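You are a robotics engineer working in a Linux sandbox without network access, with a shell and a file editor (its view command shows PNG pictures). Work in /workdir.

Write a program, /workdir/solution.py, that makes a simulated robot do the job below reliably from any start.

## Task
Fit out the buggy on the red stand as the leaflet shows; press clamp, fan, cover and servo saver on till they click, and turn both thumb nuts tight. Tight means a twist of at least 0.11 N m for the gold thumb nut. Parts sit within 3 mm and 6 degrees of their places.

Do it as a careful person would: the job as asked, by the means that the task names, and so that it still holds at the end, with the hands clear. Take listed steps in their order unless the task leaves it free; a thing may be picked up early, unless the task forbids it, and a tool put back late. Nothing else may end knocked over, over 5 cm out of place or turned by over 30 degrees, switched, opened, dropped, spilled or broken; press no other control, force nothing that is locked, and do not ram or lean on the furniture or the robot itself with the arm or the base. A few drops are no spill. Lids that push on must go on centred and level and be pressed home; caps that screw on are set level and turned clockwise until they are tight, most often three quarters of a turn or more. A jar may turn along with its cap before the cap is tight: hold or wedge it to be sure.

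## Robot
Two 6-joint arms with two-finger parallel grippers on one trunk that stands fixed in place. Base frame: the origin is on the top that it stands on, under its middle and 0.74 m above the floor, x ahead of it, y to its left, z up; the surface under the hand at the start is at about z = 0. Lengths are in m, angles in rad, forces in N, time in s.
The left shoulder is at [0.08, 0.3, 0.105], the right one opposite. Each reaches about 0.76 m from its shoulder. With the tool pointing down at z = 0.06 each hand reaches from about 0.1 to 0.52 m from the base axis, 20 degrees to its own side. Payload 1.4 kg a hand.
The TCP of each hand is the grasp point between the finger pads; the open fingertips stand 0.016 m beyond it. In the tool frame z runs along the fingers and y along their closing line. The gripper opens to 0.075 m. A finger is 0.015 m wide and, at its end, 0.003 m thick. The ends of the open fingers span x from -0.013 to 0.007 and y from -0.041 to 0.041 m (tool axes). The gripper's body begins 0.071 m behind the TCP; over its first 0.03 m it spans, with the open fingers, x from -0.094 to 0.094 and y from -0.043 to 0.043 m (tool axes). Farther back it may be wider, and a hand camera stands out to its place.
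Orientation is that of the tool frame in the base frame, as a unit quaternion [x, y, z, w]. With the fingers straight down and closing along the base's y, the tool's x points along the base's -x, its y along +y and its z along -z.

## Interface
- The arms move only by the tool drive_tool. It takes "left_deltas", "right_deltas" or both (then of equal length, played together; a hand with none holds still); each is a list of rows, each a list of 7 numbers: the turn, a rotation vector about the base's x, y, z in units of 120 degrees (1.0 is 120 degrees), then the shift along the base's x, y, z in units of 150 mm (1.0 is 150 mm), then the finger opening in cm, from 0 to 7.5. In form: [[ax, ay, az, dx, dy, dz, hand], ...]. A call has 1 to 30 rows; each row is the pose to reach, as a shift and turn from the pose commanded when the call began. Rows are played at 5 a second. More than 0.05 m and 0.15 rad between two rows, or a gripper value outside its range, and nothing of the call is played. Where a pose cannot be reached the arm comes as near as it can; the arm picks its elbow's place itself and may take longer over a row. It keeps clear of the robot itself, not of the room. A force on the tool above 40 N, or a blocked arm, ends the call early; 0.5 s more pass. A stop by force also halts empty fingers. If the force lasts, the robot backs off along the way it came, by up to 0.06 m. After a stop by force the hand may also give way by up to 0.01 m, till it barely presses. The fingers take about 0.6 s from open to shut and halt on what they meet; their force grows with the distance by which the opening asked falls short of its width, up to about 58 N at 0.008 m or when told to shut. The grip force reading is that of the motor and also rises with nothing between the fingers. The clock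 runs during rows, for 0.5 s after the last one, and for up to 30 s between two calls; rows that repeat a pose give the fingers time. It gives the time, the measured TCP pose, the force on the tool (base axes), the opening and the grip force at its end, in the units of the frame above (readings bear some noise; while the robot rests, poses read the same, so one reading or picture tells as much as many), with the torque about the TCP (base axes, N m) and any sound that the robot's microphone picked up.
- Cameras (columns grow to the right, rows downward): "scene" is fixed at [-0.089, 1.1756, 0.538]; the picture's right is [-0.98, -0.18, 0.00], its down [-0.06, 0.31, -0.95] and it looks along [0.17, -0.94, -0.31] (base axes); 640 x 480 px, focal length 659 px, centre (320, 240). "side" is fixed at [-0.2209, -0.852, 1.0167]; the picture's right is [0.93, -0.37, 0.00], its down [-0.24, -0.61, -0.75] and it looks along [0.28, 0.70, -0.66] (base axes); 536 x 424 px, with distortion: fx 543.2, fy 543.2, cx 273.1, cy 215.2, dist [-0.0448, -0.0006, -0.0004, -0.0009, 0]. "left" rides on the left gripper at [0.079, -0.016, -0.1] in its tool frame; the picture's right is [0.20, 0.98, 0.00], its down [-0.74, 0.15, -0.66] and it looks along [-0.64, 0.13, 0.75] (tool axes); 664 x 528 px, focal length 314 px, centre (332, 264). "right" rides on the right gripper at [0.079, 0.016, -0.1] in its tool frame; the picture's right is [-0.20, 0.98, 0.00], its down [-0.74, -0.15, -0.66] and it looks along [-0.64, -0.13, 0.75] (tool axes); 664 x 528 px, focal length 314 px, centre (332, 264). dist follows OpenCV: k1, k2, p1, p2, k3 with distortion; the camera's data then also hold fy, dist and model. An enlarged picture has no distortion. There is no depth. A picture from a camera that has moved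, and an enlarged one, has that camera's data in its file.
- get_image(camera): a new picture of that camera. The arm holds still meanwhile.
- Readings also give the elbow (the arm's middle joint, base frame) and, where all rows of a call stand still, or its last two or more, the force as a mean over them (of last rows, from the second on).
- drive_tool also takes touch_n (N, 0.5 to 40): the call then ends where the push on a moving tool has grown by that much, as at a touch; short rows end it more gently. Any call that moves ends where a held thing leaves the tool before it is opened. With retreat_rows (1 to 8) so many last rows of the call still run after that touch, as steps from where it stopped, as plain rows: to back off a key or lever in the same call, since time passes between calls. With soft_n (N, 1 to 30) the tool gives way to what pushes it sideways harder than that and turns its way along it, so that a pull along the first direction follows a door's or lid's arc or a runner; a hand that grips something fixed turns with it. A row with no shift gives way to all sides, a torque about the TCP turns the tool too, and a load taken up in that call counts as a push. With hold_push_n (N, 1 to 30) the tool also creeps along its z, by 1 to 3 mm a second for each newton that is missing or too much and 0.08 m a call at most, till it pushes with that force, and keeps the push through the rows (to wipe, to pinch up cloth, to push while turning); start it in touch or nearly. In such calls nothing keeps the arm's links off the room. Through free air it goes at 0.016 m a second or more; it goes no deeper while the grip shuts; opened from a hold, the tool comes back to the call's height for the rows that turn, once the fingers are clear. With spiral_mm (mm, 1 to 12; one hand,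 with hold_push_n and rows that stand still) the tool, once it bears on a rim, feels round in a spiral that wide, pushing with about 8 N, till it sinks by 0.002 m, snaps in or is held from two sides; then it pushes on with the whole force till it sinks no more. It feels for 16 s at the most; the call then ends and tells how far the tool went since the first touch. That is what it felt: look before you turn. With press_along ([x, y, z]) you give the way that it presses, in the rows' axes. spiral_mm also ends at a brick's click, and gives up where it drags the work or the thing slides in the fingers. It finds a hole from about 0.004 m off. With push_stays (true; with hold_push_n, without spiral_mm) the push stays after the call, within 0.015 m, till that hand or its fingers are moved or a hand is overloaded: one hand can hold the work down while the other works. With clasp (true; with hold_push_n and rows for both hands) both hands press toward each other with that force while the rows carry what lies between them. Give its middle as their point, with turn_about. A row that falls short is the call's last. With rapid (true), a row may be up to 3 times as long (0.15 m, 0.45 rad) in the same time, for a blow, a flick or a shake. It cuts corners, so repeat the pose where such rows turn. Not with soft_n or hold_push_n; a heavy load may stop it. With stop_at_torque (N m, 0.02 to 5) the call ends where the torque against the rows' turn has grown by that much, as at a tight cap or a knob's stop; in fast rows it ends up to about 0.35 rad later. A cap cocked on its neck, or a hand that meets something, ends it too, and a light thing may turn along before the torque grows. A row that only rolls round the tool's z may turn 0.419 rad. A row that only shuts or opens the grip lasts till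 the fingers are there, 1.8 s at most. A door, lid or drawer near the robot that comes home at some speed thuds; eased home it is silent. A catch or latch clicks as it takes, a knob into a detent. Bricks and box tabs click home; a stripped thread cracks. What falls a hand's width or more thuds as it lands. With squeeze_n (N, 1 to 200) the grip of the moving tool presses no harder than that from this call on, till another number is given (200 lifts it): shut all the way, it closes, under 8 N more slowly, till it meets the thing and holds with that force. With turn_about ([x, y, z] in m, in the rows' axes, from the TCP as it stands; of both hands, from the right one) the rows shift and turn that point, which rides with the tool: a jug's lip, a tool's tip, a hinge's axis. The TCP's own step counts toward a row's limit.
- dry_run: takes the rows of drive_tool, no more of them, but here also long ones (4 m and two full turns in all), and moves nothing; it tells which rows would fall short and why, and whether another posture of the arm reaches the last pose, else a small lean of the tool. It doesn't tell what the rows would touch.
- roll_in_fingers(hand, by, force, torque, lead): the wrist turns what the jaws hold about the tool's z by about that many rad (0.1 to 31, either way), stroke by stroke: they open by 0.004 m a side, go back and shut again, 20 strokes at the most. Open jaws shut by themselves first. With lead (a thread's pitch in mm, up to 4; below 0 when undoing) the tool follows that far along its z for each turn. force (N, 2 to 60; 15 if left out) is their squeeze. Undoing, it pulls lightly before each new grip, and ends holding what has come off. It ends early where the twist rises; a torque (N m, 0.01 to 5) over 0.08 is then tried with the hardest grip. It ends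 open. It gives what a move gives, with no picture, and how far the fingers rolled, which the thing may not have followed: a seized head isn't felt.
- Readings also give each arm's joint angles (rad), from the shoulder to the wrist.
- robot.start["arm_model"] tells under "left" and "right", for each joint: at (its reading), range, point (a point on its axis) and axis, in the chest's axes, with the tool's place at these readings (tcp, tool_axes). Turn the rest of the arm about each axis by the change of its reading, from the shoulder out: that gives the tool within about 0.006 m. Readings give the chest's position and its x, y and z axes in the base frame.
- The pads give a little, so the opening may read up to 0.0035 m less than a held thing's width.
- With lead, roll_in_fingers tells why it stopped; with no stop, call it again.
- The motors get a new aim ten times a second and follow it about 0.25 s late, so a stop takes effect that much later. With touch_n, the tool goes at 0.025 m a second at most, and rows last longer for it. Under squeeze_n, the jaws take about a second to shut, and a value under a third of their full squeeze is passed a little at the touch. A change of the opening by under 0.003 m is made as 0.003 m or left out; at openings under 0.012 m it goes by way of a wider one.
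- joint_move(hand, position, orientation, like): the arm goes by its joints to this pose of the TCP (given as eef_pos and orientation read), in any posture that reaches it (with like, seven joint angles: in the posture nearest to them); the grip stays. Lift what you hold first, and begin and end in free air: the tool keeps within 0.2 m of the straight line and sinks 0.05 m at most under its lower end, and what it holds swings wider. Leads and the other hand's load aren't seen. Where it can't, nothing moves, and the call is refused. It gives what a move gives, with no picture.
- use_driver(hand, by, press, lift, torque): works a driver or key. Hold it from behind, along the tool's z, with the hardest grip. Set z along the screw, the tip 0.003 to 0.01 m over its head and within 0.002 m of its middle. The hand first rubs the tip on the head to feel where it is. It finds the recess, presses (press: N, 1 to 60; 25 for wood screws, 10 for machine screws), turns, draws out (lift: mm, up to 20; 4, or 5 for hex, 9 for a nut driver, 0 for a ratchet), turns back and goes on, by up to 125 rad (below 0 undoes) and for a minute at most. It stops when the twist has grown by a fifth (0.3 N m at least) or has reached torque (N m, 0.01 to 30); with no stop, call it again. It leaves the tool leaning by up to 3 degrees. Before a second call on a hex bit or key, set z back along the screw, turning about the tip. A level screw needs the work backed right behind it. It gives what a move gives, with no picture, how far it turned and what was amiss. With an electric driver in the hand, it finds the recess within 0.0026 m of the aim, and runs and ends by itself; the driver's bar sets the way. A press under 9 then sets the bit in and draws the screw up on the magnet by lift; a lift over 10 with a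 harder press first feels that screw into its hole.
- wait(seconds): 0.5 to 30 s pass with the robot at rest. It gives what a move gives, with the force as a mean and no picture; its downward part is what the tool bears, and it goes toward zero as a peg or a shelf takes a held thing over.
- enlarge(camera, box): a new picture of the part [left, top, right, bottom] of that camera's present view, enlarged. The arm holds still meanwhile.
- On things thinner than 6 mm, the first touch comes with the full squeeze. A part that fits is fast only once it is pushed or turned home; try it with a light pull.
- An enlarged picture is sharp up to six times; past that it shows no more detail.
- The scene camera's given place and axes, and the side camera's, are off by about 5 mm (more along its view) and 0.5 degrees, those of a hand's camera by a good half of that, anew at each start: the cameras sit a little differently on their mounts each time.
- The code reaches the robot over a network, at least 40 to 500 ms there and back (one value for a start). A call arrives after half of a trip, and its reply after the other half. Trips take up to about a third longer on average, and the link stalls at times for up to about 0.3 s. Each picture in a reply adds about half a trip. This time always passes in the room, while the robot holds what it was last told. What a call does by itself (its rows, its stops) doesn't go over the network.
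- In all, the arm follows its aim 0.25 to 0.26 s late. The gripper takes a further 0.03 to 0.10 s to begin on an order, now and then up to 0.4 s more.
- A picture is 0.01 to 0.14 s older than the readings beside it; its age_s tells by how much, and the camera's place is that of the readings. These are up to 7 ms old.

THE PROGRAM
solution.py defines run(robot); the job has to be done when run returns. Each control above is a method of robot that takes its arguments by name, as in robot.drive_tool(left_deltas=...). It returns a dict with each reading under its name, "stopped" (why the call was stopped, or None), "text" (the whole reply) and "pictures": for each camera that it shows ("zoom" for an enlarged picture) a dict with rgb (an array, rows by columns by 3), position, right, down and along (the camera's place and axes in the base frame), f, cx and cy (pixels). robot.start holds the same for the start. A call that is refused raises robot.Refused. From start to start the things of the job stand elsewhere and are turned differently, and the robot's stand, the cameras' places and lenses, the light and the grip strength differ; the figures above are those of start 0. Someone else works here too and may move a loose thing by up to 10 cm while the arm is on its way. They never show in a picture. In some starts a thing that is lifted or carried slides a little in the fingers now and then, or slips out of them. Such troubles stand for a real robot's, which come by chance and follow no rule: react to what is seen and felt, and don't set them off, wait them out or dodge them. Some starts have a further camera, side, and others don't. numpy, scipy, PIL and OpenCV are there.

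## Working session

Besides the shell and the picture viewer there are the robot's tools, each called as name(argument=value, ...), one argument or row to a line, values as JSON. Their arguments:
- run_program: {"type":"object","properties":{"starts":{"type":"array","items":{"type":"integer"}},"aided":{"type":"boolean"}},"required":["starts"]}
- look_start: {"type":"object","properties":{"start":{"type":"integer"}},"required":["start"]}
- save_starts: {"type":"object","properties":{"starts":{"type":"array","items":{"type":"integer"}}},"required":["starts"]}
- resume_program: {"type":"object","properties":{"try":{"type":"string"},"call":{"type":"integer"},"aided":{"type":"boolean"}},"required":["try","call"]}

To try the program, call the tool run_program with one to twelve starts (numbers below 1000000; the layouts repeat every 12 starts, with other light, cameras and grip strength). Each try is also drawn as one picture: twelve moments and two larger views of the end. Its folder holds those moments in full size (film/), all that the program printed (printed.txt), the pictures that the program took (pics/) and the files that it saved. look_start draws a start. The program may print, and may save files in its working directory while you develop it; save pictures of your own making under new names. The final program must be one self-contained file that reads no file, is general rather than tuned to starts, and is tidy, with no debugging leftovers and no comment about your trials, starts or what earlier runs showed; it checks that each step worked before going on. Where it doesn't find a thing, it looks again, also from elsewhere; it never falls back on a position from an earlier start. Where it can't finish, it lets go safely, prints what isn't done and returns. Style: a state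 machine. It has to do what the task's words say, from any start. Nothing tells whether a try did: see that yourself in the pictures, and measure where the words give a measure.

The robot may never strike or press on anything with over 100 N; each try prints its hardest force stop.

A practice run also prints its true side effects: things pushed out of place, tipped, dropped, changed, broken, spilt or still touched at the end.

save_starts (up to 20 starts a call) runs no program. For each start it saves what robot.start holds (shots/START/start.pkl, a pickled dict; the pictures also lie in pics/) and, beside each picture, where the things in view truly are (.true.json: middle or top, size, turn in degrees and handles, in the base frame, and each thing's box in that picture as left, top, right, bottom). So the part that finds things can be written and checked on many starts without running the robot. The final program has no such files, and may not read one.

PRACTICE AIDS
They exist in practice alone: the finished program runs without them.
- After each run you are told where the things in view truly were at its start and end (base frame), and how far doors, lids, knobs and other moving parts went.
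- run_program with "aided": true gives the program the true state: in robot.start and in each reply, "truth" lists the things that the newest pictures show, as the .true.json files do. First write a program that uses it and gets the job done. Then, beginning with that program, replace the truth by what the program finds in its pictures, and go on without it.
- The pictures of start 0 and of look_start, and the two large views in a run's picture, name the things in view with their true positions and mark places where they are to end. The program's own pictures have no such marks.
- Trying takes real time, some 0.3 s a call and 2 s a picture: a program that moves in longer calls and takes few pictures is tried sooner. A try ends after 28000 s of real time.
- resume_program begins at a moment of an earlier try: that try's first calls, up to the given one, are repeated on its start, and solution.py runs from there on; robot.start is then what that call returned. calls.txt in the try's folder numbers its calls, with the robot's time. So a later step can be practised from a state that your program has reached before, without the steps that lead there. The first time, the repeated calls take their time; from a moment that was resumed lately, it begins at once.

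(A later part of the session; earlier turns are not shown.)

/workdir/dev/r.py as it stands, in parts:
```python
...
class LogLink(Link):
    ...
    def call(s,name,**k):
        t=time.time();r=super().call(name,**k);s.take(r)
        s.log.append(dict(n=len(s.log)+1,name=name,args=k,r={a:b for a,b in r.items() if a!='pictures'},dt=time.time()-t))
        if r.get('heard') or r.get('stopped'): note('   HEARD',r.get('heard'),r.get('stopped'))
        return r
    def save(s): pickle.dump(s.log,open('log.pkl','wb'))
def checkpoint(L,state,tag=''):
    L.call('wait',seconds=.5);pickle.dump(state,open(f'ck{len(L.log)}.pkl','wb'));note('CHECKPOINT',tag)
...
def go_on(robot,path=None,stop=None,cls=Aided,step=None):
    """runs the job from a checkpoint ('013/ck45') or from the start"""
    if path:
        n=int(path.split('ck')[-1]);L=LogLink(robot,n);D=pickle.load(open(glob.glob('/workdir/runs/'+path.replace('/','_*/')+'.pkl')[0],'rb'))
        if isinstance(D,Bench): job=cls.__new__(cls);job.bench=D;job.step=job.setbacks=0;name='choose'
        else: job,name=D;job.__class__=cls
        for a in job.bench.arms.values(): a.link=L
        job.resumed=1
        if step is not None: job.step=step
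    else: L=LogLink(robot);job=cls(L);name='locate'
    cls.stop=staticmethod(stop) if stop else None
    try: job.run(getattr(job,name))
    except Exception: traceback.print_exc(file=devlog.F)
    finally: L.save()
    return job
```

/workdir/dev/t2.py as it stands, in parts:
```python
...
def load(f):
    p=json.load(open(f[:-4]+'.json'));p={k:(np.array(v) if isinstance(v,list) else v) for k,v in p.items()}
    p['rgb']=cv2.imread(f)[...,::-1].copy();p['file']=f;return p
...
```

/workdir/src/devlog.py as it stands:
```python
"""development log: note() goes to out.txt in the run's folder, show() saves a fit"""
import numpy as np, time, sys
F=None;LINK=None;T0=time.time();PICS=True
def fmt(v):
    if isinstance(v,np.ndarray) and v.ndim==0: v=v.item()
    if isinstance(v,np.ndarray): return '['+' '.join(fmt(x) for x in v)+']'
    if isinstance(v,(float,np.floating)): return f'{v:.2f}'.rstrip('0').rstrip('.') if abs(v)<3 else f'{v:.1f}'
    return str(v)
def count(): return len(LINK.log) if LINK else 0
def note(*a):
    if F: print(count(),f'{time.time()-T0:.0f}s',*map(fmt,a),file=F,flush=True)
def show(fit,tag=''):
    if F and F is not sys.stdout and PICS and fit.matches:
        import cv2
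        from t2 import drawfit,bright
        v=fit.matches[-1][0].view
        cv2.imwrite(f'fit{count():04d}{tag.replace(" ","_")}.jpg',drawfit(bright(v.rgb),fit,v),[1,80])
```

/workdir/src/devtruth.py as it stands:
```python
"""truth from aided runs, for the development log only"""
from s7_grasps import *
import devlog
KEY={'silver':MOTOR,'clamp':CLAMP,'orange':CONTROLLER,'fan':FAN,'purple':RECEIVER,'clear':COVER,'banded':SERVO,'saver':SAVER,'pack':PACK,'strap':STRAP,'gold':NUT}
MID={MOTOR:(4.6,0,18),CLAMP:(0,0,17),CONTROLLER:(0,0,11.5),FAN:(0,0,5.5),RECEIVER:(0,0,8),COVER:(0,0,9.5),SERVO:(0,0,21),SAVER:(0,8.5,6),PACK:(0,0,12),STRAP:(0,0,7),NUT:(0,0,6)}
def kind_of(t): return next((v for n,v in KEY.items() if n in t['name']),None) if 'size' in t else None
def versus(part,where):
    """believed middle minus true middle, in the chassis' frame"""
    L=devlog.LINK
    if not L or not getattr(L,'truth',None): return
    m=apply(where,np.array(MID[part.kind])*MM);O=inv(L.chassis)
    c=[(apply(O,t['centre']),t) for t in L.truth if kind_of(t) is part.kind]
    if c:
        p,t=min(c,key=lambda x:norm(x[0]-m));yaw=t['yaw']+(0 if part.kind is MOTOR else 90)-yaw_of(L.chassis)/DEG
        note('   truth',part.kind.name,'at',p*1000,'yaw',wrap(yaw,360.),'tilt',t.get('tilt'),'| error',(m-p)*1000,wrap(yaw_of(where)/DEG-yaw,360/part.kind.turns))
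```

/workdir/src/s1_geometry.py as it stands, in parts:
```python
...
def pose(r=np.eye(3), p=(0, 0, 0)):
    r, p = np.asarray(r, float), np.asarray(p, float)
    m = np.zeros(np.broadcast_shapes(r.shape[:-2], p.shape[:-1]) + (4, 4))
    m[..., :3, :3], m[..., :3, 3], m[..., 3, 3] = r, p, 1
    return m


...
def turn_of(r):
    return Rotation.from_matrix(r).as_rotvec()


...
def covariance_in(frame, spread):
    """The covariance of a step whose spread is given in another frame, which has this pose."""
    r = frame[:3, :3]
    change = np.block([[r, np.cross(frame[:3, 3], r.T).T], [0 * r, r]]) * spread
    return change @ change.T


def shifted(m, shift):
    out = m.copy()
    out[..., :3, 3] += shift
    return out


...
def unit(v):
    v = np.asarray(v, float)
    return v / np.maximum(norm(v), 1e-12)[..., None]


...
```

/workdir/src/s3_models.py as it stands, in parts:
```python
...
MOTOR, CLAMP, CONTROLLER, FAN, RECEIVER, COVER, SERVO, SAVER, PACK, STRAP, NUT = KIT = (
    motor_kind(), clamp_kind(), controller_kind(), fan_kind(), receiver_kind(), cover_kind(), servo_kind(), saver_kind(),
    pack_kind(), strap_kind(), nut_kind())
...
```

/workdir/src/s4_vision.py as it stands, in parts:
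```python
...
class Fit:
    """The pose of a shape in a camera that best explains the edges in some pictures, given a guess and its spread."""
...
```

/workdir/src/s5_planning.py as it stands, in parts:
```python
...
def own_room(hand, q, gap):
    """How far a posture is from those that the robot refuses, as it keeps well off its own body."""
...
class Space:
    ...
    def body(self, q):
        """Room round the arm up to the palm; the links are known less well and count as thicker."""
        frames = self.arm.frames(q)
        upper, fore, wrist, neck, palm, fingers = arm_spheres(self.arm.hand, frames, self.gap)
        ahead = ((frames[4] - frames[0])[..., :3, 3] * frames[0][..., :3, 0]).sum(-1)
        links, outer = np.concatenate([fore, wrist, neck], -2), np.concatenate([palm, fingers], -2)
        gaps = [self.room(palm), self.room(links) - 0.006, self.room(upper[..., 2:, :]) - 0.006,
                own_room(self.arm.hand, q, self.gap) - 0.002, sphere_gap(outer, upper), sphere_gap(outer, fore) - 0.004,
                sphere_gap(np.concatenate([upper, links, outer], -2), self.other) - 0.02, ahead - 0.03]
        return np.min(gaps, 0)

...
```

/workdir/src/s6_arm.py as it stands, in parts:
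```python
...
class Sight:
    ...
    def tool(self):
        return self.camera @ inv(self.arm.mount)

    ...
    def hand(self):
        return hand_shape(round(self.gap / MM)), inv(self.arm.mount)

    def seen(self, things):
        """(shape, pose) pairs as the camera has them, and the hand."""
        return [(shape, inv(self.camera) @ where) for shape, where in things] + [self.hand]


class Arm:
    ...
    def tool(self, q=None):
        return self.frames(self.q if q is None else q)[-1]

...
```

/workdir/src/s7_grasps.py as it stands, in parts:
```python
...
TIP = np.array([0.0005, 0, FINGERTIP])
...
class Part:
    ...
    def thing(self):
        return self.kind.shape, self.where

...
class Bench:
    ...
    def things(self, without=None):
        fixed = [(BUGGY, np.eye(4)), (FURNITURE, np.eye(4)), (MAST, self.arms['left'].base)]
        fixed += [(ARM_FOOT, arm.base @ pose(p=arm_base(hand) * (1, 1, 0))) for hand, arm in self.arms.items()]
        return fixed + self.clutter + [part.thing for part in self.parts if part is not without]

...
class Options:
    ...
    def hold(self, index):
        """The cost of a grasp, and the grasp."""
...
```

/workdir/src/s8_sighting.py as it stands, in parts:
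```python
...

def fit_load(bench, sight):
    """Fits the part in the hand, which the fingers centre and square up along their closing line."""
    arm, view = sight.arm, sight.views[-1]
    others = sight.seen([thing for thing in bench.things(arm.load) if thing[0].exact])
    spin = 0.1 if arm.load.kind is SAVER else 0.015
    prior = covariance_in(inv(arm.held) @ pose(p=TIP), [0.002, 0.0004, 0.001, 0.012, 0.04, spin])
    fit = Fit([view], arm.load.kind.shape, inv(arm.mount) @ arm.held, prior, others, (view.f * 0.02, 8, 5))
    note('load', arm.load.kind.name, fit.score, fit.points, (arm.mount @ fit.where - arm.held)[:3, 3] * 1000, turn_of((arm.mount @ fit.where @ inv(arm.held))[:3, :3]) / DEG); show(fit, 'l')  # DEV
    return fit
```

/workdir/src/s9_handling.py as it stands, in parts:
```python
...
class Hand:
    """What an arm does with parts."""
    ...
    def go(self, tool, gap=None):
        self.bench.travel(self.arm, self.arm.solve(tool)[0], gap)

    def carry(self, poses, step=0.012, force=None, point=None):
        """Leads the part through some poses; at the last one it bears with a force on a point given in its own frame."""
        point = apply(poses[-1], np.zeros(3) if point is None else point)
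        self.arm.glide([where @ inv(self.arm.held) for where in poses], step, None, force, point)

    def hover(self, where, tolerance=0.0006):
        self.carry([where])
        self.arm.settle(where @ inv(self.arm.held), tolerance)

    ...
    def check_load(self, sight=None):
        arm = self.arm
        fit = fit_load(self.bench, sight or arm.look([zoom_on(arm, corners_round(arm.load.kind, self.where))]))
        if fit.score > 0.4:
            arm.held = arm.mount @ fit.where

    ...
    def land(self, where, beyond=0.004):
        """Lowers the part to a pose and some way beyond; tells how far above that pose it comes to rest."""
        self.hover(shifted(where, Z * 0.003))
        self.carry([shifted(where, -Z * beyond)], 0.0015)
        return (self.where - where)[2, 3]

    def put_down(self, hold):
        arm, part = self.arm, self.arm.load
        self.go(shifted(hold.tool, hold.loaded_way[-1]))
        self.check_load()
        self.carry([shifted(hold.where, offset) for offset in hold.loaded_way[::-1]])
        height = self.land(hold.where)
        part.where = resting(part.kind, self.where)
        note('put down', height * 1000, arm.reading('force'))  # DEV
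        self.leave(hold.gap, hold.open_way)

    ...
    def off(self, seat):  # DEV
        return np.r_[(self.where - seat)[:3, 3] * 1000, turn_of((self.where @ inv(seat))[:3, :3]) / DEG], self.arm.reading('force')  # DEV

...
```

View /workdir/pics/a.png

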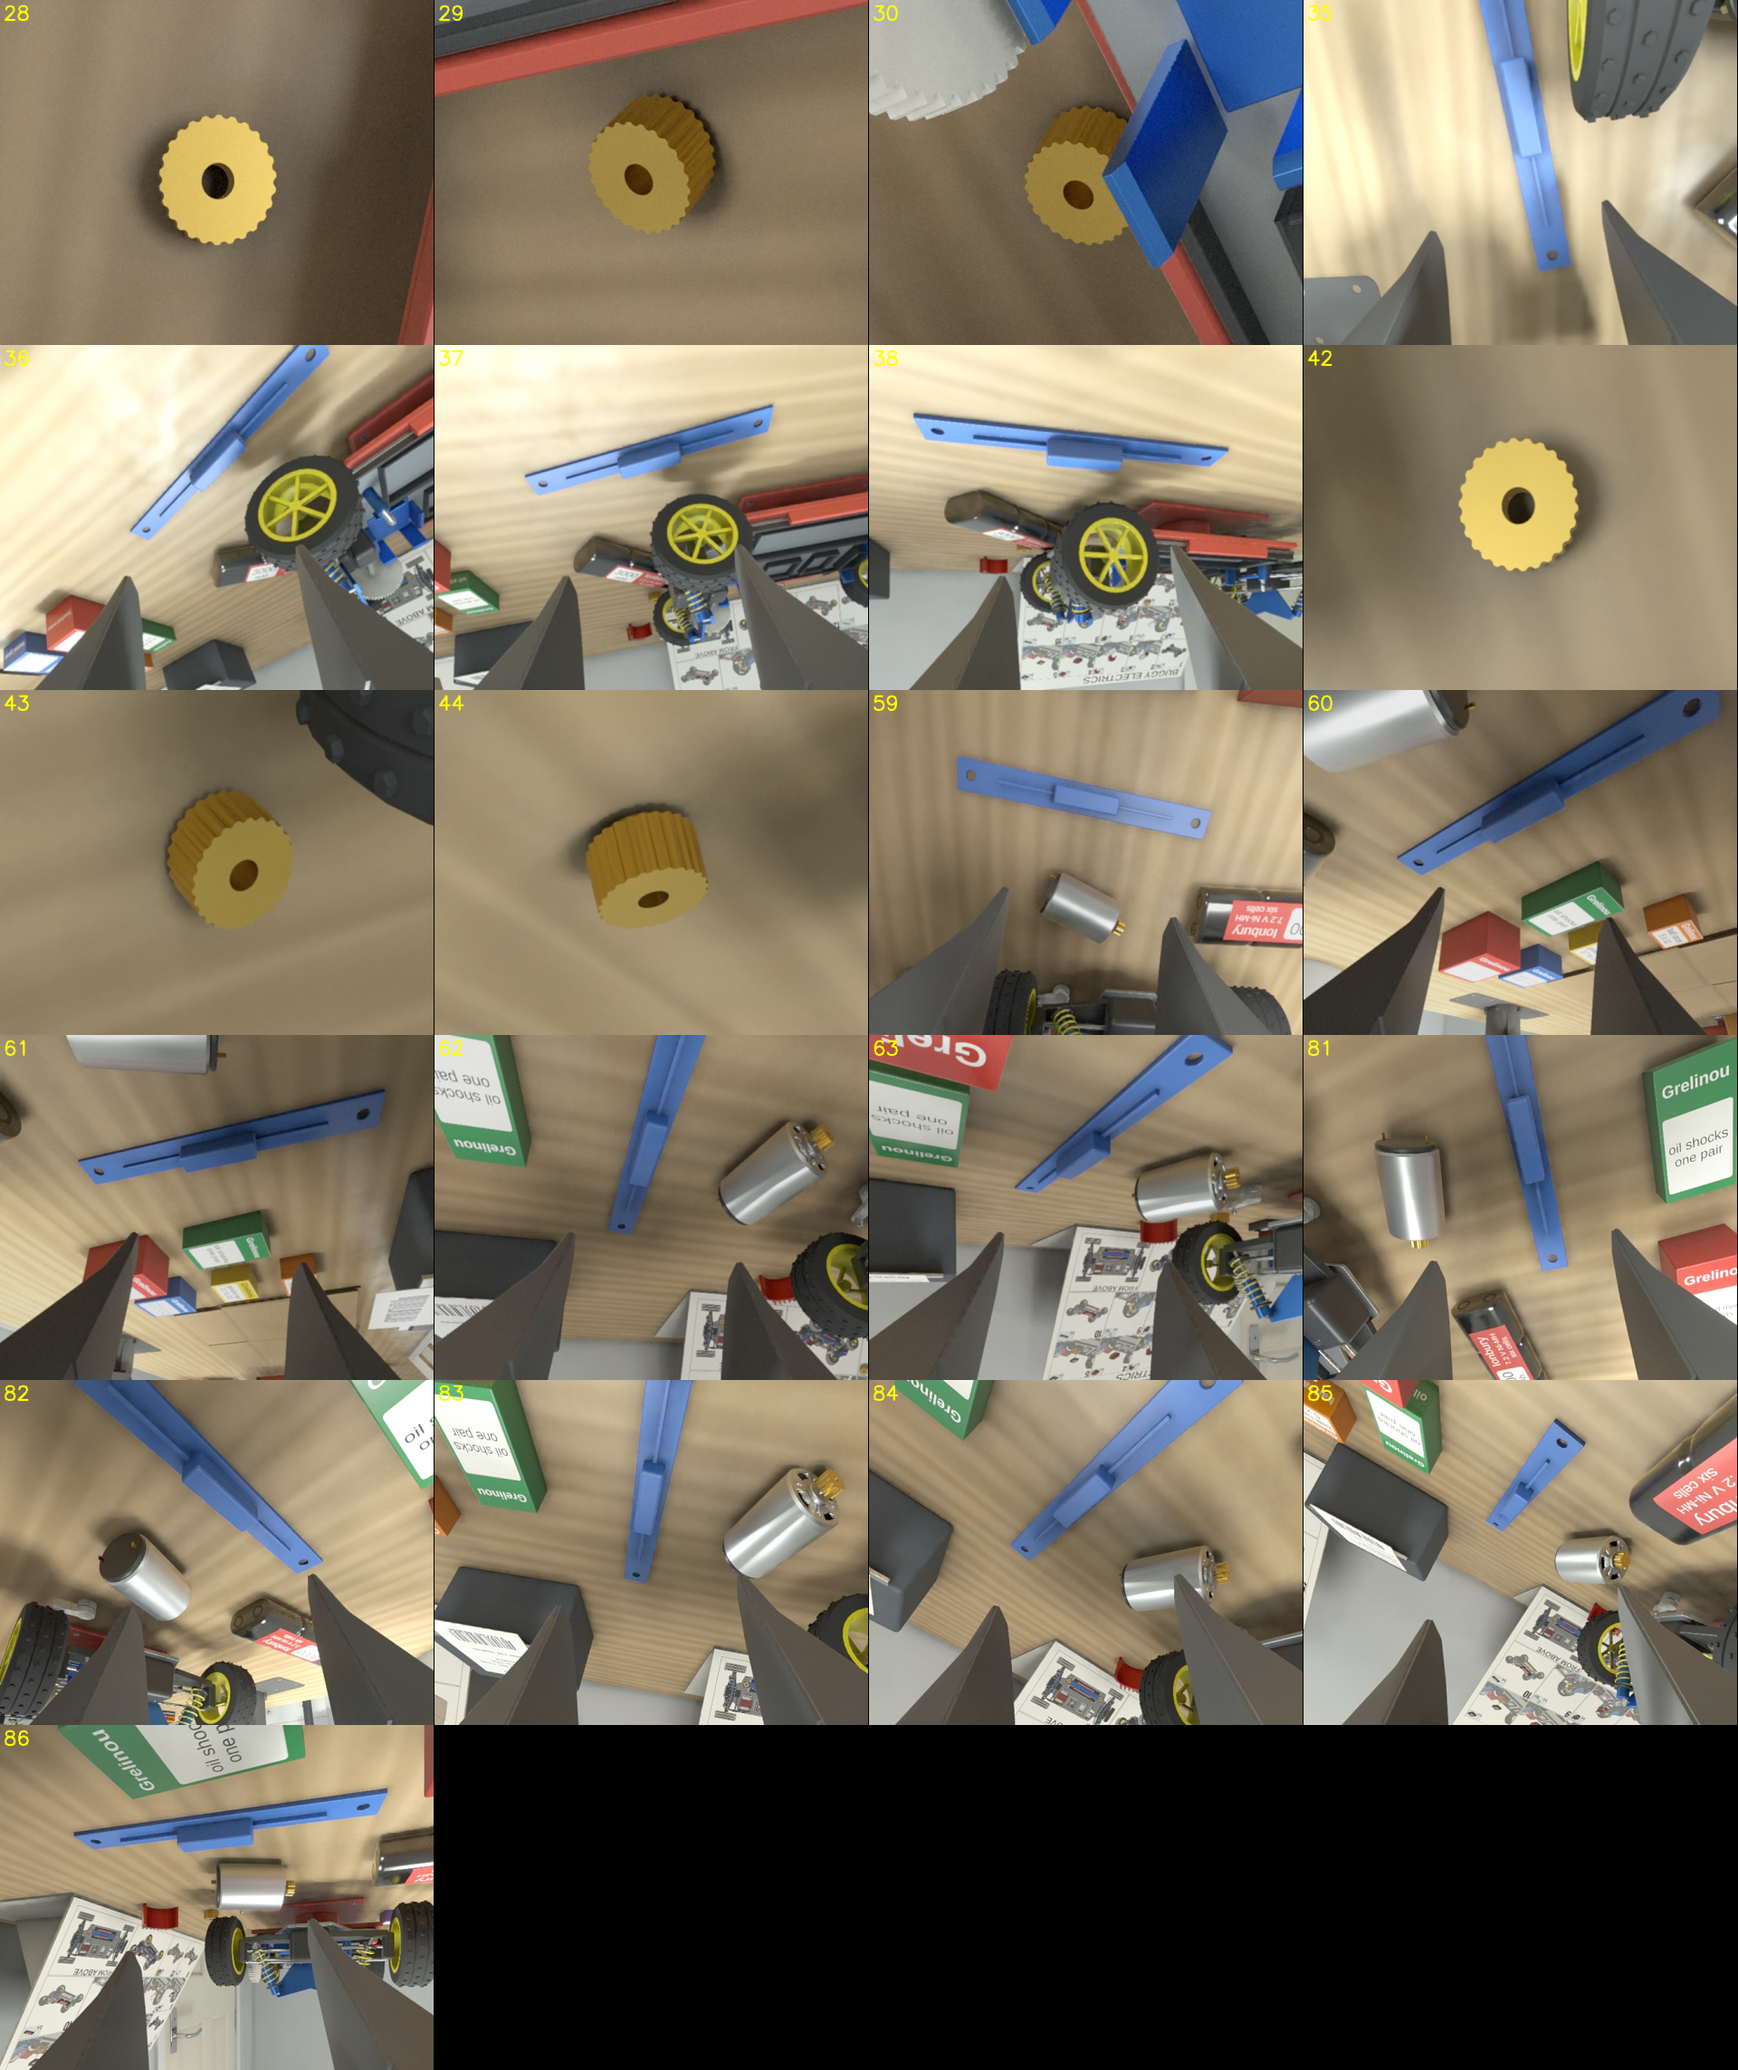

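```bash
cd /workdir && python - <<'E'
def sub(f,a,b,n=1):
    s=open(f).read();assert a in s,(f,a);open(f,'w').write(s.replace(a,b,n))
f='src/s8_sighting.py';s=open(f).read();a=s.index('def fit_load')
open(f,'w').write(s[:a]+'''def fit_load(bench, sight):
    """Fits the part in the hand. The fingers centre it and square it up along their closing line, but it may have slid."""
    arm, view, shape = sight.arm, sight.views[-1], sight.arm.load.kind.shape
    others = sight.seen([thing for thing in bench.things(arm.load) if thing[0].exact])
    spin, down = 0.1 if arm.load.kind is SAVER else 0.015, unit(-sight.tool[2, :3] * (1, 0, 1))

    def fitted(slide, tilt, looseness):
        held = pose(p=TIP + slide * down) @ pose(rot(1, tilt)) @ pose(p=-TIP) @ arm.held
        spread = [0.002 * looseness, 0.0004, 0.001 * looseness, 0.012, 0.04 * looseness, spin]
        prior = covariance_in(inv(held) @ pose(p=TIP), spread)
        return Fit([view], shape, inv(arm.mount) @ held, prior, others, (view.f * 0.02, 8, 5))

    fit = fitted(0, 0, 1)
    if fit.score < 0.75:
        tried = [(slide * MM, 0) for slide in (4, 8, 12, 16)] + [(0, tilt * DEG) for tilt in (-25, -12, 12, 25)]
        other = max((fitted(*guess, 2.5) for guess in tried), key=lambda fit: fit.score)
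        fit = other if other.score > fit.score + 0.1 else fit
    note('load', arm.load.kind.name, fit.score, fit.points, (arm.mount @ fit.where - arm.held)[:3, 3] * 1000, turn_of((arm.mount @ fit.where @ inv(arm.held))[:3, :3]) / DEG); show(fit, 'l')  # DEV
    return fit
''')
sub('src/s5_planning.py',"own_room(self.arm.hand, q, self.gap) - 0.002","own_room(self.arm.hand, q, self.gap)")
sub('src/s9_handling.py',"""        self.go(shifted(hold.tool, hold.loaded_way[-1]))
        self.carry([shifted(hold.where, offset) for offset in hold.loaded_way[:0:-1]""","""        self.go(shifted(hold.tool, hold.loaded_way[-1]))
        self.check_load()
        self.carry([shifted(hold.where, offset) for offset in hold.loaded_way[:0:-1]""")
sub('dev/r.py',"""        if r.get('heard') or r.get('stopped'): note('   HEARD',r.get('heard'),r.get('stopped'))""","""        if r.get('heard') or r.get('stopped'): note('   HEARD',r.get('heard'),r.get('stopped'))
        if 'out of reach' in r['text']: note('   REACH',r['text'].split('as far as the arm can')[1].split('\\n')[0])""")
E
cat > solution.py <<'E'
import sys; sys.path.insert(0,'/workdir/dev')
from r import *
def slip_on(s,seat):
    k=s.arm.load.kind;hit=None
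    for dx,dy in [(0,0),(1,0),(-1,0),(0,1),(0,-1),(2,0),(-2,0),(0,2),(0,-2),(1,1),(-1,-1),(1,-1),(-1,1),(0,0)]:
        w=shifted(seat,np.array([dx,dy,0])*MM+Z*k.rim);s.hover(shifted(w,Z*.003),.0004);a=s.off(seat)[0]
        s.carry([shifted(w,-Z*.005)],.0015);o=s.off(seat);note('hop',dx,dy,a[[0,1,5]],*o)
        s.carry([shifted(s.where,Z*(k.rim+.004-o[0][2]*MM))],.003)
    w=shifted(seat,Z*k.rim);s.land(w,k.rim+.002);note('last',*s.off(seat));return True
Hand.slip_on=slip_on
class J(Aided):
    def search(s):
        s.step=max(s.step,6);return super().search()
def run(robot):
    go_on(robot,None,lambda j,n:j.step==10 and n=='release' or j.setbacks>1,J)
E
```

```text
(no output)
```

run_program(
  starts=[11],
  aided=true,
)

```text
start 11: the program ran to its end; ended at 0 s after 0 calls; force stops 0; side effects: none; picture: runs/021_start11/film.png
truly, at the start (base frame, m): silver buggy motor middle [0.269, -0.157, 0.018], turned -8.0 degrees; orange speed controller middle [0.31, -0.077, 0.012], turned 32.0 degrees; purple receiver middle [0.428, 0.025, 0.008], turned 163.0 degrees; red banded servo middle [0.185, 0.246, 0.021], turned -100.0 degrees; long stick pack middle [0.117, -0.137, 0.012], turned -33.0 degrees; blue battery strap middle [0.368, -0.269, 0.007], turned 89.0 degrees; red finned motor clamp middle [0.448, -0.23, 0.013], turned 95.0 degrees; black cooling fan middle [0.272, 0.206, 0.006], turned -175.0 degrees; clear receiver cover middle [0.162, 0.324, 0.01], turned -164.0 degrees; white servo saver middle [0.37, -0.011, 0.006], turned 55.0 degrees; gold thumb nut middle [0.378, 0.317, 0.006], turned -20.0 degrees; gold thumb nut middle [0.384, -0.087, 0.006], turned 109.0 degrees; club address label middle [0.45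, -0.358, 0.075], turned -90.0 degrees; label feeder middle [0.476, -0.358, 0.038], turned -90.0 degrees; front right buggy wheel middle [0.357, 0.175, 0.062], turned to -0.0 degrees (shut 0.0, open 360.0); boxed shocks middle [0.292, -0.32, 0.011], turned -90.0 degrees
truly, at the end (base frame, m): silver buggy motor middle [0.269, -0.157, 0.018], turned -8.0 degrees; orange speed controller middle [0.31, -0.077, 0.012], turned 32.0 degrees; purple receiver middle [0.428, 0.025, 0.008], turned 163.0 degrees; red banded servo middle [0.185, 0.246, 0.021], turned -100.0 degrees; long stick pack middle [0.117, -0.137, 0.012], turned -33.0 degrees; blue battery strap middle [0.368, -0.269, 0.007], turned 89.0 degrees; red finned motor clamp middle [0.448, -0.23, 0.013], turned 95.0 degrees; black cooling fan middle [0.272, 0.206, 0.006], turned -175.0 degrees; clear receiver cover middle [0.162, 0.324, 0.01], turned -164.0 degrees; white servo saver middle [0.37, -0.011, 0.006], turned 55.0 degrees; gold thumb nut middle [0.378, 0.317, 0.006], turned -20.0 degrees; gold thumb nut middle [0.384, -0.087, 0.006], turned 109.0 degrees; club address label middle [0.45, -0.358, 0.075], turned -90.0 degrees; label feeder middle [0.476, -0.358, 0.038], turned -90.0 degrees; front right buggy wheel middle [0.357, 0.175, 0.062], turned to -0.0 degrees (shut 0.0, open 360.0); boxed shocks middle [0.292, -0.32, 0.011], turned -90.0 degrees
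truly, parts that move: front right buggy wheel turns from 0 (shut) to 360 (open) degrees: -0 at the start, -0 to -0 on the way, -0 at the end
```

```bash
cd /workdir && grep -v "buggy\|found" runs/021*/out.txt | cut -c1-170
```

```text
Traceback (most recent call last):
  File "/workdir/dev/r.py", line 91, in go_on
    try: job.run(getattr(job,name))
         ~~~~~~~^^^^^^^^^^^^^^^^^^^
  File "/workdir/src/s11_job.py", line 21, in run
    state = state and state()
                      ~~~~~^^
  File "/workdir/src/s11_job.py", line 80, in recover
    arm = self.hand.arm
          ^^^^^^^^^^^^^
AttributeError: 'NoneType' object has no attribute 'arm'
```

```bash
cd /workdir && sed -i 's/                own_room(self.arm.hand, q, self.gap), sphere/                2 * own_room(self.arm.hand, q, self.gap), sphere/' src/s5_planning.py && grep -n "own_room" src/s5_planning.py && cat > dev/dry.py <<'E'
"""runs solution.py against a start's saved readings till its first call, to catch slips of the pen"""
import sys,os,pickle
i=sys.argv[1];os.makedirs(f'/tmp/dry_start{i}',exist_ok=True);os.chdir(f'/tmp/dry_start{i}')
class R:
    Refused=KeyError;start=pickle.load(open(f'/workdir/shots/{int(i)%12}/start.pkl','rb'))
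    def __getattr__(s,n): print('first call:',n);sys.stdout.flush();os._exit(0)
g={};exec(open('/workdir/solution.py').read(),g);g['run'](R());print(open('out.txt').read() if os.path.exists('out.txt') else '')
E
python dev/dry.py 11
```

```text
54:def own_room(hand, q, gap):
83:                2 * own_room(self.arm.hand, q, self.gap), sphere_gap(outer, upper), sphere_gap(outer, fore) - 0.004,
first call: drive_tool
```

run_program(
  starts=[11],
  aided=true,
)

```text
start 11: the program ran to its end; ended at 102 s after 46 calls; force stops 0; side effects: none; picture: runs/022_start11/film.png
truly, at the start (base frame, m): silver buggy motor middle [0.269, -0.157, 0.018], turned -8.0 degrees; orange speed controller middle [0.31, -0.077, 0.012], turned 32.0 degrees; purple receiver middle [0.428, 0.025, 0.008], turned 163.0 degrees; red banded servo middle [0.185, 0.246, 0.021], turned -100.0 degrees; long stick pack middle [0.117, -0.137, 0.012], turned -33.0 degrees; blue battery strap middle [0.368, -0.269, 0.007], turned 89.0 degrees; red finned motor clamp middle [0.448, -0.23, 0.013], turned 95.0 degrees; black cooling fan middle [0.272, 0.206, 0.006], turned -175.0 degrees; clear receiver cover middle [0.162, 0.324, 0.01], turned -164.0 degrees; white servo saver middle [0.37, -0.011, 0.006], turned 55.0 degrees; gold thumb nut middle [0.378, 0.317, 0.006], turned -20.0 degrees; gold thumb nut middle [0.384, -0.087, 0.006], turned 109.0 degrees; club address label middle [0.45, -0.358, 0.075], turned -90.0 degrees; label feeder middle [0.476, -0.358, 0.038], turned -90.0 degrees; front right buggy wheel middle [0.357, 0.175, 0.062], turned to -0.0 degrees (shut 0.0, open 360.0); boxed shocks middle [0.292, -0.32, 0.011], turned -90.0 degrees
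truly, at the end (base frame, m): silver buggy motor middle [0.269, -0.157, 0.018], turned -8.0 degrees; orange speed controller middle [0.31, -0.077, 0.012], turned 32.0 degrees; purple receiver middle [0.428, 0.025, 0.008], turned 163.0 degrees; red banded servo middle [0.185, 0.246, 0.021], turned -100.0 degrees; long stick pack middle [0.117, -0.137, 0.012], turned -33.0 degrees; blue battery strap middle [0.368, -0.269, 0.007], turned 89.0 degrees; red finned motor clamp middle [0.448, -0.23, 0.013], turned 95.0 degrees; black cooling fan middle [0.272, 0.206, 0.006], turned -175.0 degrees; clear receiver cover middle [0.162, 0.324, 0.01], turned -164.0 degrees; white servo saver middle [0.37, -0.011, 0.006], turned 55.0 degrees; gold thumb nut middle [0.378, 0.317, 0.006], turned -20.0 degrees; gold thumb nut middle [0.384, -0.087, 0.006], turned 109.0 degrees; buggy chassis middle [0.27, 0.054, 0.076], turned -90.0 degrees; rear left buggy wheel middle [0.183, -0.085, 0.062], turned to -0.0 degrees (shut 0.0, open 360.0); rear right buggy wheel middle [0.357, -0.085, 0.062], turned to -0.0 degrees (shut 0.0, open 360.0); front left buggy wheel middle [0.183, 0.175, 0.062], turned to -0.0 degrees (shut 0.0, open 360.0)
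truly, parts that move: front right buggy wheel turns from 0 (shut) to 360 (open) degrees: -0 at the start, -0 to -0 on the way, -0 at the end; front left buggy wheel turns from 0 (shut) to 360 (open) degrees: -0 at the start, -0 to -0 on the way, -0 at the end; rear right buggy wheel turns from 0 (shut) to 360 (open) degrees: -0 at the start, -0 to -0 on the way, -0 at the end; rear left buggy wheel turns from 0 (shut) to 360 (open) degrees: -0 at the start, -0 to -0 on the way, -0 at the end; brown spares carton left bottom flap turns from 90 (shut) to 0 (open) degrees: 0 at the start, 0 to 0 on the way, 0 at the end; brown spares carton left wall turns from 90 (shut) to 0 (open) degrees: 2 at the start, 2 to 2 on the way, 2 at the end; brown spares carton front bottom flap turns from 90 (shut) to 0 (open) degrees: 0 at the start, 0 to 0 on the way, 0 at the end
```

```bash
cd /workdir && grep -v "s buggy\|found" runs/022*/out.txt | cut -c1-170
```

```text
4 8s mount left 0.73 [-5.1 1.22 -2.21 1.04 -2.14 -1.14]
26 47s mount right 0.7 [1.97 2.79 -6.2 1.07 6.0 1.23]
Traceback (most recent call last):
  File "/workdir/dev/r.py", line 91, in go_on
    try: job.run(getattr(job,name))
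         ~~~~~~~^^^^^^^^^^^^^^^^^^^
  File "/workdir/src/s11_job.py", line 20, in run
    state = self.entering(state)  # DEV
  File "/workdir/dev/r.py", line 65, in entering
    if n in s.marks and not getattr(s,'resumed',0): checkpoint(devlog.LINK,(s,n),f'{n} {s.step}')
                                                    ~~~~~~~~~~^^^^^^^^^^^^^^^^^^^^^^^^^^^^^^^^^^^
  File "/workdir/dev/r.py", line 33, in checkpoint
    L.call('wait',seconds=.5);pickle.dump(state,open(f'ck{len(L.log)}.pkl','wb'));note('CHECKPOINT',tag)
                              ~~~~~~~~~~~^^^^^^^^^^^^^^^^^^^^^^^^^^^^^^^^^^^^^^^^
_pickle.PicklingError: Can't pickle <class '<run_path>.J'>: import of module '<run_path>' failed
```

```bash
cd /workdir && python - <<'E'
s=open('dev/r.py').read()
s=s.replace("checkpoint(devlog.LINK,(s,n),","checkpoint(devlog.LINK,(s.__dict__,n),")
s=s.replace("else: job,name=D;job.__class__=cls","else: job=cls.__new__(cls);job.__dict__.update(D[0] if isinstance(D[0],dict) else D[0].__dict__);name=D[1]")
open('dev/r.py','w').write(s)
E
```

```text
(no output)
```

run_program(
  starts=[11],
  aided=true,
)

```text
start 11: the program ran to its end; ended at 728 s after 456 calls; force stops 0; side effects: buggy nut is still touched; picture: runs/023_start11/film.png
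truly, at the start (base frame, m): silver buggy motor middle [0.269, -0.157, 0.018], turned -8.0 degrees; orange speed controller middle [0.31, -0.077, 0.012], turned 32.0 degrees; purple receiver middle [0.428, 0.025, 0.008], turned 163.0 degrees; red banded servo middle [0.185, 0.246, 0.021], turned -100.0 degrees; long stick pack middle [0.117, -0.137, 0.012], turned -33.0 degrees; blue battery strap middle [0.368, -0.269, 0.007], turned 89.0 degrees; red finned motor clamp middle [0.448, -0.23, 0.013], turned 95.0 degrees; black cooling fan middle [0.272, 0.206, 0.006], turned -175.0 degrees; clear receiver cover middle [0.162, 0.324, 0.01], turned -164.0 degrees; white servo saver middle [0.37, -0.011, 0.006], turned 55.0 degrees; gold thumb nut middle [0.378, 0.317, 0.006], turned -20.0 degrees; gold thumb nut middle [0.384, -0.087, 0.006], turned 109.0 degrees; club address label middle [0.45, -0.358, 0.075], turned -90.0 degrees; label feeder middle [0.476, -0.358, 0.038], turned -90.0 degrees; front right buggy wheel middle [0.357, 0.175, 0.062], turned to -0.0 degrees (shut 0.0, open 360.0); boxed shocks middle [0.292, -0.32, 0.011], turned -90.0 degrees
truly, at the end (base frame, m): silver buggy motor middle [0.269, -0.157, 0.018], turned -8.0 degrees; orange speed controller middle [0.31, -0.077, 0.012], turned 32.0 degrees; purple receiver middle [0.428, 0.025, 0.008], turned 163.0 degrees; red banded servo middle [0.302, 0.121, 0.064], turned -90.0 degrees; long stick pack middle [0.235, 0.044, 0.055], turned -90.0 degrees; blue battery strap middle [0.124, 0.046, 0.007], turned -92.0 degrees; red finned motor clamp middle [0.448, -0.23, 0.013], turned 95.0 degrees; black cooling fan middle [0.272, 0.206, 0.006], turned -175.0 degrees; clear receiver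 cover middle [0.162, 0.324, 0.01], turned -164.0 degrees; white servo saver middle [0.292, 0.129, 0.086], turned -89.0 degrees; gold thumb nut middle [0.234, -0.035, 0.081], turned -78.0 degrees; gold thumb nut middle [0.384, -0.087, 0.006], turned 109.0 degrees; rear left buggy wheel middle [0.183, -0.085, 0.062], turned to 0.0 degrees (shut 0.0, open 360.0); buggy chassis middle [0.27, 0.054, 0.076], turned -90.0 degrees; rear right buggy wheel middle [0.357, -0.085, 0.062], turned to 0.0 degrees (shut 0.0, open 360.0); front left buggy wheel middle [0.183, 0.175, 0.062], turned to 0.0 degrees (shut 0.0, open 360.0)
truly, parts that move: front right buggy wheel turns from 0 (shut) to 360 (open) degrees: -0 at the start, -0 to -0 on the way, 0 at the end; front left buggy wheel turns from 0 (shut) to 360 (open) degrees: -0 at the start, -0 to -0 on the way, 0 at the end; rear right buggy wheel turns from 0 (shut) to 360 (open) degrees: -0 at the start, -0 to -0 on the way, 0 at the end; rear left buggy wheel turns from 0 (shut) to 360 (open) degrees: -0 at the start, -0 to -0 on the way, 0 at the end; brown spares carton left bottom flap turns from 90 (shut) to 0 (open) degrees: 0 at the start, 0 to 0 on the way, 0 at the end; brown spares carton left wall turns from 90 (shut) to 0 (open) degrees: 2 at the start, 2 to 2 on the way, 2 at the end; brown spares carton front bottom flap turns from 90 (shut) to 0 (open) degrees: 0 at the start, 0 to 0 on the way, 0 at the end
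```

```bash
cd /workdir && grep -v "s buggy\|found" runs/023*/out.txt | cut -c1-170
```

```text
4 9s mount left 0.73 [-5.1 1.21 -2.16 0.92 -1.91 -1.42]
26 45s mount right 0.72 [1.96 2.8 -6.2 0.7 5.5 1.22]
46 77s CHECKPOINT choose 6
46 83s MOVE servo left 1 0 > 1 0 [5.0 245.0] tip [0 0 23.0] w 54.0
47 86s off after travel [-11.2 -25.3 27.2 -7.6 5.3 -3.0]
51 88s part servo 0.84 428 [-1.25 1.71 -1.61] [0.11 -0.02 -0.56]
51 88s    truth servo at [-85.0 201.0 21.0] yaw -10.0 tilt 0 | error [-1.25 1.67 -1.61] -0.56
55 91s grip [-0.41 0.67 -0.18] 53.0 54.0 49.5 [0.1 0.9 1.7]
56 92s lifted 53.0 [0.4 -0.9 -2.1] [-0.83 0.48 0.11]
58 93s load servo 0.98 519 [0.29 -0.1 -0.8] [0.55 -0.02 0.07]
64 97s put down -1.59 [-0.1 0.7 4.3]
68 99s CHECKPOINT choose 6
68 100s MOVE servo left 0 0 > 0 0 True tip [0 0 18.0] w 20.0
70 102s part servo 0.96 412 [0.75 -0.88 -1.82] [0.09 0.2 -0.11]
70 102s    truth servo at [8.0 244.0 21.0] yaw -20.0 tilt 0 | error [-1.43 0.35 -1.82] -0.24
77 106s grip [0.4 0.09 -0.41] 19.2 20.0 50.2 [0.8 0.1 0.1]
78 107s lifted 19.2 [0.2 0.5 -1.2] [-0.21 0.2 -0.58]
79 108s CHECKPOINT seat 6
81 112s load servo 0.95 335 [0.77 0.29 -0.16] [-0.4 -0.03 -0.34]
84 115s load servo 0.93 365 [0.09 0.11 -0.02] [-0.15 0.27 0.07]
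84 116s    truth servo at [32.0 75.0 98.0] yaw 0 tilt 0 | error [0.93 0.55 -0.88] 0
90 121s rim [3.1 2.47 9.2 -0.06 0.03 0.07] [3.1 -2 9.1]
91 122s dip [2.45 2.17 10.3 5.7 -4.3 0.29] [1.2 -0.8 4.5]
92 124s slid [-2.04 -1.87 8.7 5.5 -3.9 0.44] [3.1 0.3 0.9]
93 126s level [-2.05 -1.63 -1.46 -0.18 0.65 -0.07] [1.3 0.8 2.7]
94 127s down [0.5 0.62 -1.12 0.02 0.16 0.26] [1 -2.5 1.4]
99 131s part servo 0.95 318 [0.15 0.38 -1.06] [0.29 0.28 0.14]
99 131s    truth servo at [32.0 76.0 64.0] yaw 0 tilt 0 | error [0.25 0.28 -1.06] 0.14
100 132s CHECKPOINT choose 7
100 133s MOVE servo saver left 0.04 6.0 > 0.2 6.0 True tip [0 0 3] w 15.0
102 135s part servo saver 0.95 350 [-1.78 -1.33 -0.24] [-0.05 0.05 0.1]
102 135s    truth servo saver at [100.0 -56.0 6.0] yaw 145.0 tilt 0 | error [-1.76 -1.33 -0.23] 0.1
109 139s grip [0.2 -0.97 0.31] 13.5 15.0 50.1 [1.3 0.2 1.7]
110 141s lifted 13.5 [3.2 -1.8 -1] [1.16 0.17 -2.61]
111 142s CHECKPOINT seat 7
113 148s load servo saver 0.58 283 [0.06 -0.24 0.06] [-0.18 1.08 1.36]
116 152s load servo saver 0.71 281 [0.44 0.01 -0.54] [-0.19 0.42 -0.25]
116 154s    truth servo saver at [22.0 85.0 99.0] yaw 1 tilt 1 | error [0.32 0.14 0.01] -1.14
116 154s part servo 0.92 351 [-0.39 -0.73 -0.31] [-0.09 0.01 -0.1]
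116 154s    truth servo at [32.0 76.0 64.0] yaw 0 tilt 0 | error [-0.13 -0.41 -1.37] 0.04
125 163s hop 0 0 [-0.65 -0.66 -0.06] [1.42 -1.09 4.0 -0.2 -0.17 0.16] [0.6 -1.6 5.3]
131 168s hop 1 0 [0.79 0.25 0.03] [1.33 -0.63 4.0 -0.01 -0.13 0.02] [-0.5 -1.5 8.2]
137 173s hop -1 0 [-1.22 0.24 0.28] [-1.1 -0.18 0.87 -0.04 -0.3 0.03] [-0.3 -1.2 3.1]
141 177s hop 0 1 [-0.3 0.98 -0.16] [-0.06 0.88 0.52 -0.06 -0.15 -0.16] [0.8 -1.6 6.5]
146 182s hop 0 -1 [-0.17 -0.77 0.31] [0.53 -1.88 4.1 -0.02 -0.41 -0.01] [1.1 -3.0 7.1]
151 186s hop 2 0 [1.81 -0.15 0.1] [3.4 -1.29 3.7 -0.22 -0.32 0.04] [0.5 -3.0 8.0]
157 191s hop -2 0 [-2.62 0.06 0.37] [-1.42 -0.24 1.2 -0.06 -0.35 0.02] [0.2 -0.2 1.8]
163 196s hop 0 2 [0.63 2.03 0.04] [-0.25 0.86 3.5 -0.18 -0.26 -0.06] [1.2 -1 4.6]
169 202s hop 0 -2 [-0.28 -2.31 0.1] [1.44 -2.65 4.0 -0.06 -0.07 0.25] [0.5 -0.9 4.6]
175 206s hop 1 1 [0.78 1 -0.26] [1.28 0.49 4.1 -0.11 -0.36 0.22] [1.1 -3.3 5.8]
181 211s hop -1 -1 [-1.52 -0.3 0.09] [-0.26 -2.02 3.9 -0.18 -0.25 0.07] [-0.2 -1.2 6.0]
187 215s hop 1 -1 [1.49 -1.18 0.11] [1.7 -2.16 4.3 -0.55 -0.62 0.12] [1.2 -2.9 5.8]
190 217s hop -1 1 [-0.97 0.82 0.01] [-0.49 1.3 1.02 -0.07 0 0.11] [1 -2.9 3.3]
196 223s hop 0 0 [0.68 -0.18 -0.05] [1.2 -1.21 4.0 -0.26 -0.55 -0.24] [1 -1.6 5.7]
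201 227s last [-0.43 -0.11 0.83 -0.07 -0.02 -0.09] [1.4 -0.6 2.3]
202 228s press 9 [-0.62 -0.41 -1.02 -0.19 0.2 -0.02] [0.2 -0.3 10.0]
203 229s press 15 [-0.99 -0.66 -1.28 -0.19 0.25 -0.02] [0.4 0.5 11.3]
204 230s    HEARD snap None
204 230s press 21 [-0.83 -0.35 -2.55 -0.15 0.43 0.12] [0.9 -2 18.7]
210 236s part servo saver 0.97 266 [0.19 0.17 0.04] [0.73 -0.19 0.66]
210 236s    truth servo saver at [22.0 84.0 86.0] yaw 1 tilt 0 | error [0.07 0.59 1.15] -0.34
211 236s CHECKPOINT choose 8
211 239s MOVE pack right 0.12 6.0 > 0.2 6.0 True tip [0 0 9.0] w 47.0
215 245s part pack 0.67 805 [0.96 -2.01 0.82] [0.01 -0.4 0.24]
215 245s    truth pack at [-153.0 -182.0 12.0] yaw 57.0 tilt 0 | error [0.87 -2.01 0.82] 0.24
222 249s grip [-0.4 0.22 -0.15] 46.0 47.0 49.9 [-0.6 0.8 0.1]
223 250s lifted 46.0 [0.4 0 -4.3] [1.09 0.48 -2.52]
224 251s CHECKPOINT seat 8
226 271s load pack 0.81 752 [-1.23 1.18 0.58] [0.63 -0.07 -0.01]
229 274s load pack 0.9 729 [0.15 -0.02 -0.15] [0.1 0.22 -0.23]
229 275s    truth pack at [-37.0 -1 66.0] yaw 0 tilt 1 | error [-1.51 -0.39 0.21] 0.47
234 279s rim [-2.46 3.5 7.0 0.12 -0.11 0.09] [0.8 1.1 0.5]
235 280s dip [-3.8 4.4 6.0 2.8 3.8 -0.05] [1.1 3.0 -0.8]
236 282s slid [2.11 0.05 5.7 2.49 3.2 -0.03] [-2.7 2.5 -1.4]
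237 283s level [2.85 -1.69 0.54 -0.29 -0.74 0.08] [-1.8 2.2 1.8]
238 284s down [-0.12 -0.58 0.07 -0.24 -0.24 0.17] [0 -1.3 1.4]
243 289s part pack 0.92 424 [0.26 -1.07 0.6] [-0.18 0.09 0.08]
243 289s    truth pack at [-34.0 -1 55.0] yaw 0 tilt 0 | error [-1.72 -0.03 0.6] 0.08
244 290s CHECKPOINT choose 9
244 290s MOVE strap right 0.04 6.0 > 0.24 6.0 True tip [0 0 5.0] w 11.5
247 294s part strap 0 519 [0 0 0] [-0 0 -0]
247 294s TROUBLE the strap is not where it was
250 295s CHECKPOINT choose 9
250 296s MOVE strap right 0.65 6.0 > 0.24 6.0 True tip [0 0 5.0] w 11.5
252 297s part strap 0.98 402 [0.12 0.31 -0.44] [-0.02 0.09 0.02]
252 297s    truth strap at [132.0 -248.0 7.0] yaw -178.0 tilt 0 | error [0.13 0.31 -0.44] 0.02
258 300s grip [-0.69 0.17 -0.65] 11.0 11.5 50.3 [0.3 0.2 3.0]
259 302s lifted 11.0 [-0.7 -0.3 -1] [0.26 -0.72 -2.01]
260 302s CHECKPOINT seat 9
262 308s load strap 0.89 323 [-0.35 -0.14 0.34] [0.23 -0.36 -0.17]
265 310s load strap 0.92 416 [0.07 0.03 -0.16] [0.18 0.21 -0.03]
265 311s    truth strap at [-36.0 -1 92.0] yaw 0 tilt 1 | error [0.86 -0.11 0.56] 0.02
272 317s hop 0 0 [0.02 -0.56 -0.1] [0.44 -0.3 11.5 0.32 -0.15 0.13] [1.2 1.3 1]
276 320s hop 1 0 [1.04 -0.11 0.02] [0.74 -0.42 10.8 0.08 -0.15 0.06] [0.7 0.9 3.4]
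282 324s hop -1 0 [-1.86 1.42 0.05] [-0.7 -0.83 12.6 0.46 -0.2 -0.19] [1 2.4 2.4]
288 327s hop 0 1 [0.55 -0.02 0.04] [-0.97 0.57 12.5 0.44 -0.14 0.17] [1.1 3.1 2.8]
294 331s hop 0 -1 [0.44 -1.75 -0.04] [-0.48 -0.71 11.9 0.1 -0.03 0.04] [0.8 2 6.4]
300 335s hop 2 0 [1.08 -0.96 0.3] [2.49 -1.31 7.4 -0.16 0.13 -0.08] [1.3 1.1 0.5]
306 338s hop -2 0 [-2.8 -0.26 0.05] [-1.34 -0.12 12.7 0.54 -0.25 -0.11] [0.8 2.9 2.4]
312 342s hop 0 2 [0.51 1.79 -0.05] [-0.21 2.81 12.2 0.36 -0.56 0.26] [1.9 2.9 6.2]
318 345s hop 0 -2 [0.15 -1.23 0.05] [0.07 -1.72 12.5 0.65 -0.03 -0.07] [0.9 3.1 2.5]
324 349s hop 1 1 [0.39 0.12 -0.29] [-0.31 0.12 11.8 -0.16 0.13 -0.06] [2 1.5 7.3]
330 352s hop -1 -1 [-0.71 -1.34 0.15] [-0.8 -0.85 12.3 0.15 -0.3 0.16] [1.2 2.5 3.8]
336 355s hop 1 -1 [0.9 -0.86 -0.17] [1.69 -0.5 7.8 0.13 -0.07 -0.08] [1 0.8 -0.3]
342 359s hop -1 1 [-0 0.59 -0.24] [-1.22 1.1 12.3 0.19 -0.2 0.06] [1.6 1.8 3.7]
346 361s hop 0 0 [0.02 -0.12 -0.23] [-0.98 0.35 12.1 0.05 -0.11 -0.03] [0.3 -0.4 5.0]
349 363s last [0.61 1.45 11.9 1.02 -0.5 -0.07] [-0.6 2.4 5.8]
354 367s part strap 0.16 443 [-1.01 0 0.47] [-0.29 0.12 1.69]
354 367s    truth strap at [-146.0 1 7.0] yaw -2 tilt 180 | error [109.0 -0.96 67.5] 3.7
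355 368s CHECKPOINT choose 10
355 370s MOVE thumb nut left 0 0 > 0 0 True tip [0 0 3] w 20.0
358 374s part thumb nut 0.81 318 [-0.52 -0.74 0.15] [-0.01 0.02 2.19]
358 374s    truth thumb nut at [108.0 272.0 6.0] yaw 70.0 tilt 0 | error [-0.52 -0.74 0.15] 2.19
363 376s grip [0.19 -0.72 -0.33] 18.7 20.0 50.3 [0.7 -0.7 1.1]
364 377s lifted 18.7 [-0.2 -0.4 -0.7] [0.21 0.78 -2.28]
365 377s CHECKPOINT seat 10
367 381s load thumb nut 0.64 263 [0.56 0.24 -0.14] [0 -0.16 -0.07]
370 383s load thumb nut 0.76 225 [-0.01 0.12 0.02] [-0.08 0.13 -0.04]
370 384s    truth thumb nut at [-33.0 -78.0 91.0] yaw 13.0 tilt 0 | error [-1.05 -0.67 -0.65] 2.4
378 389s hop 0 0 [1.03 -0.71 0.03] [-0.37 -1.21 7.8 -0.22 0.01 -0.14] [0 -1.8 1.6]
381 390s hop 1 0 [1.1 -0.19 0.06] [0.42 0.21 4.0 -0.07 0.17 0.08] [-1 -0.3 2.7]
387 394s hop -1 0 [-1.85 1.58 -0.03] [-0.4 -0.02 4.1 -0.09 0.04 0.18] [0 -1.7 -2.7]
393 397s hop 0 1 [-0.41 -1.35 -0.34] [-0.03 0.01 4.3 -0.24 0.11 0.01] [0.6 -2.7 4.4]
399 401s hop 0 -1 [-0.41 0.2 0.1] [-0.54 0.02 7.4 -0.12 -0.07 -0.16] [-0.6 -1.9 2.3]
405 404s hop 2 0 [1.93 -0.64 -0.13] [2.98 -0.87 8.5 -0.4 -0.2 0.12] [0.5 -2.6 6.1]
411 407s hop -2 0 [-2.4 0.77 0.12] [-1.3 -0.09 6.3 -0.32 -0.04 0.05] [0.3 0.5 -0.1]
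415 409s hop 0 2 [0.08 2.23 -0.06] [-0.47 2.59 8.1 -0.01 0.08 -0.07] [0.8 -1.4 4.9]
421 412s hop 0 -2 [-0.91 -0.68 0.15] [-0.17 -2.69 8.2 -0.02 -0.04 0.02] [0.9 -1.8 6.6]
427 415s hop 1 1 [0.53 1.57 0.3] [1.52 0.73 8.2 -0.31 -0.16 0.04] [0.2 -3.2 1.8]
433 418s hop -1 -1 [0.16 -0.5 0.06] [-1.97 -1.06 5.1 0.14 0.03 -0.03] [1 0.9 0.1]
439 421s hop 1 -1 [0.9 -0.81 -0.18] [-0.68 -0.87 7.7 -0.13 -0.09 -0.35] [-0.1 -3.1 4.6]
443 424s hop -1 1 [-1 1.19 0.12] [-1.2 -0.48 4.7 -0.37 -0.06 -0.24] [1.1 -2.2 1.6]
449 427s hop 0 0 [-0.17 -1.14 -0.33] [0.88 -0.41 8.1 -0.34 -0.16 0.13] [-0.6 -1.4 3.1]
455 430s last [-1.66 -0.78 4.5 -0.33 -0.04 -0.2] [0.9 -3.2 3.4]
456 431s CHECKPOINT release 10
```

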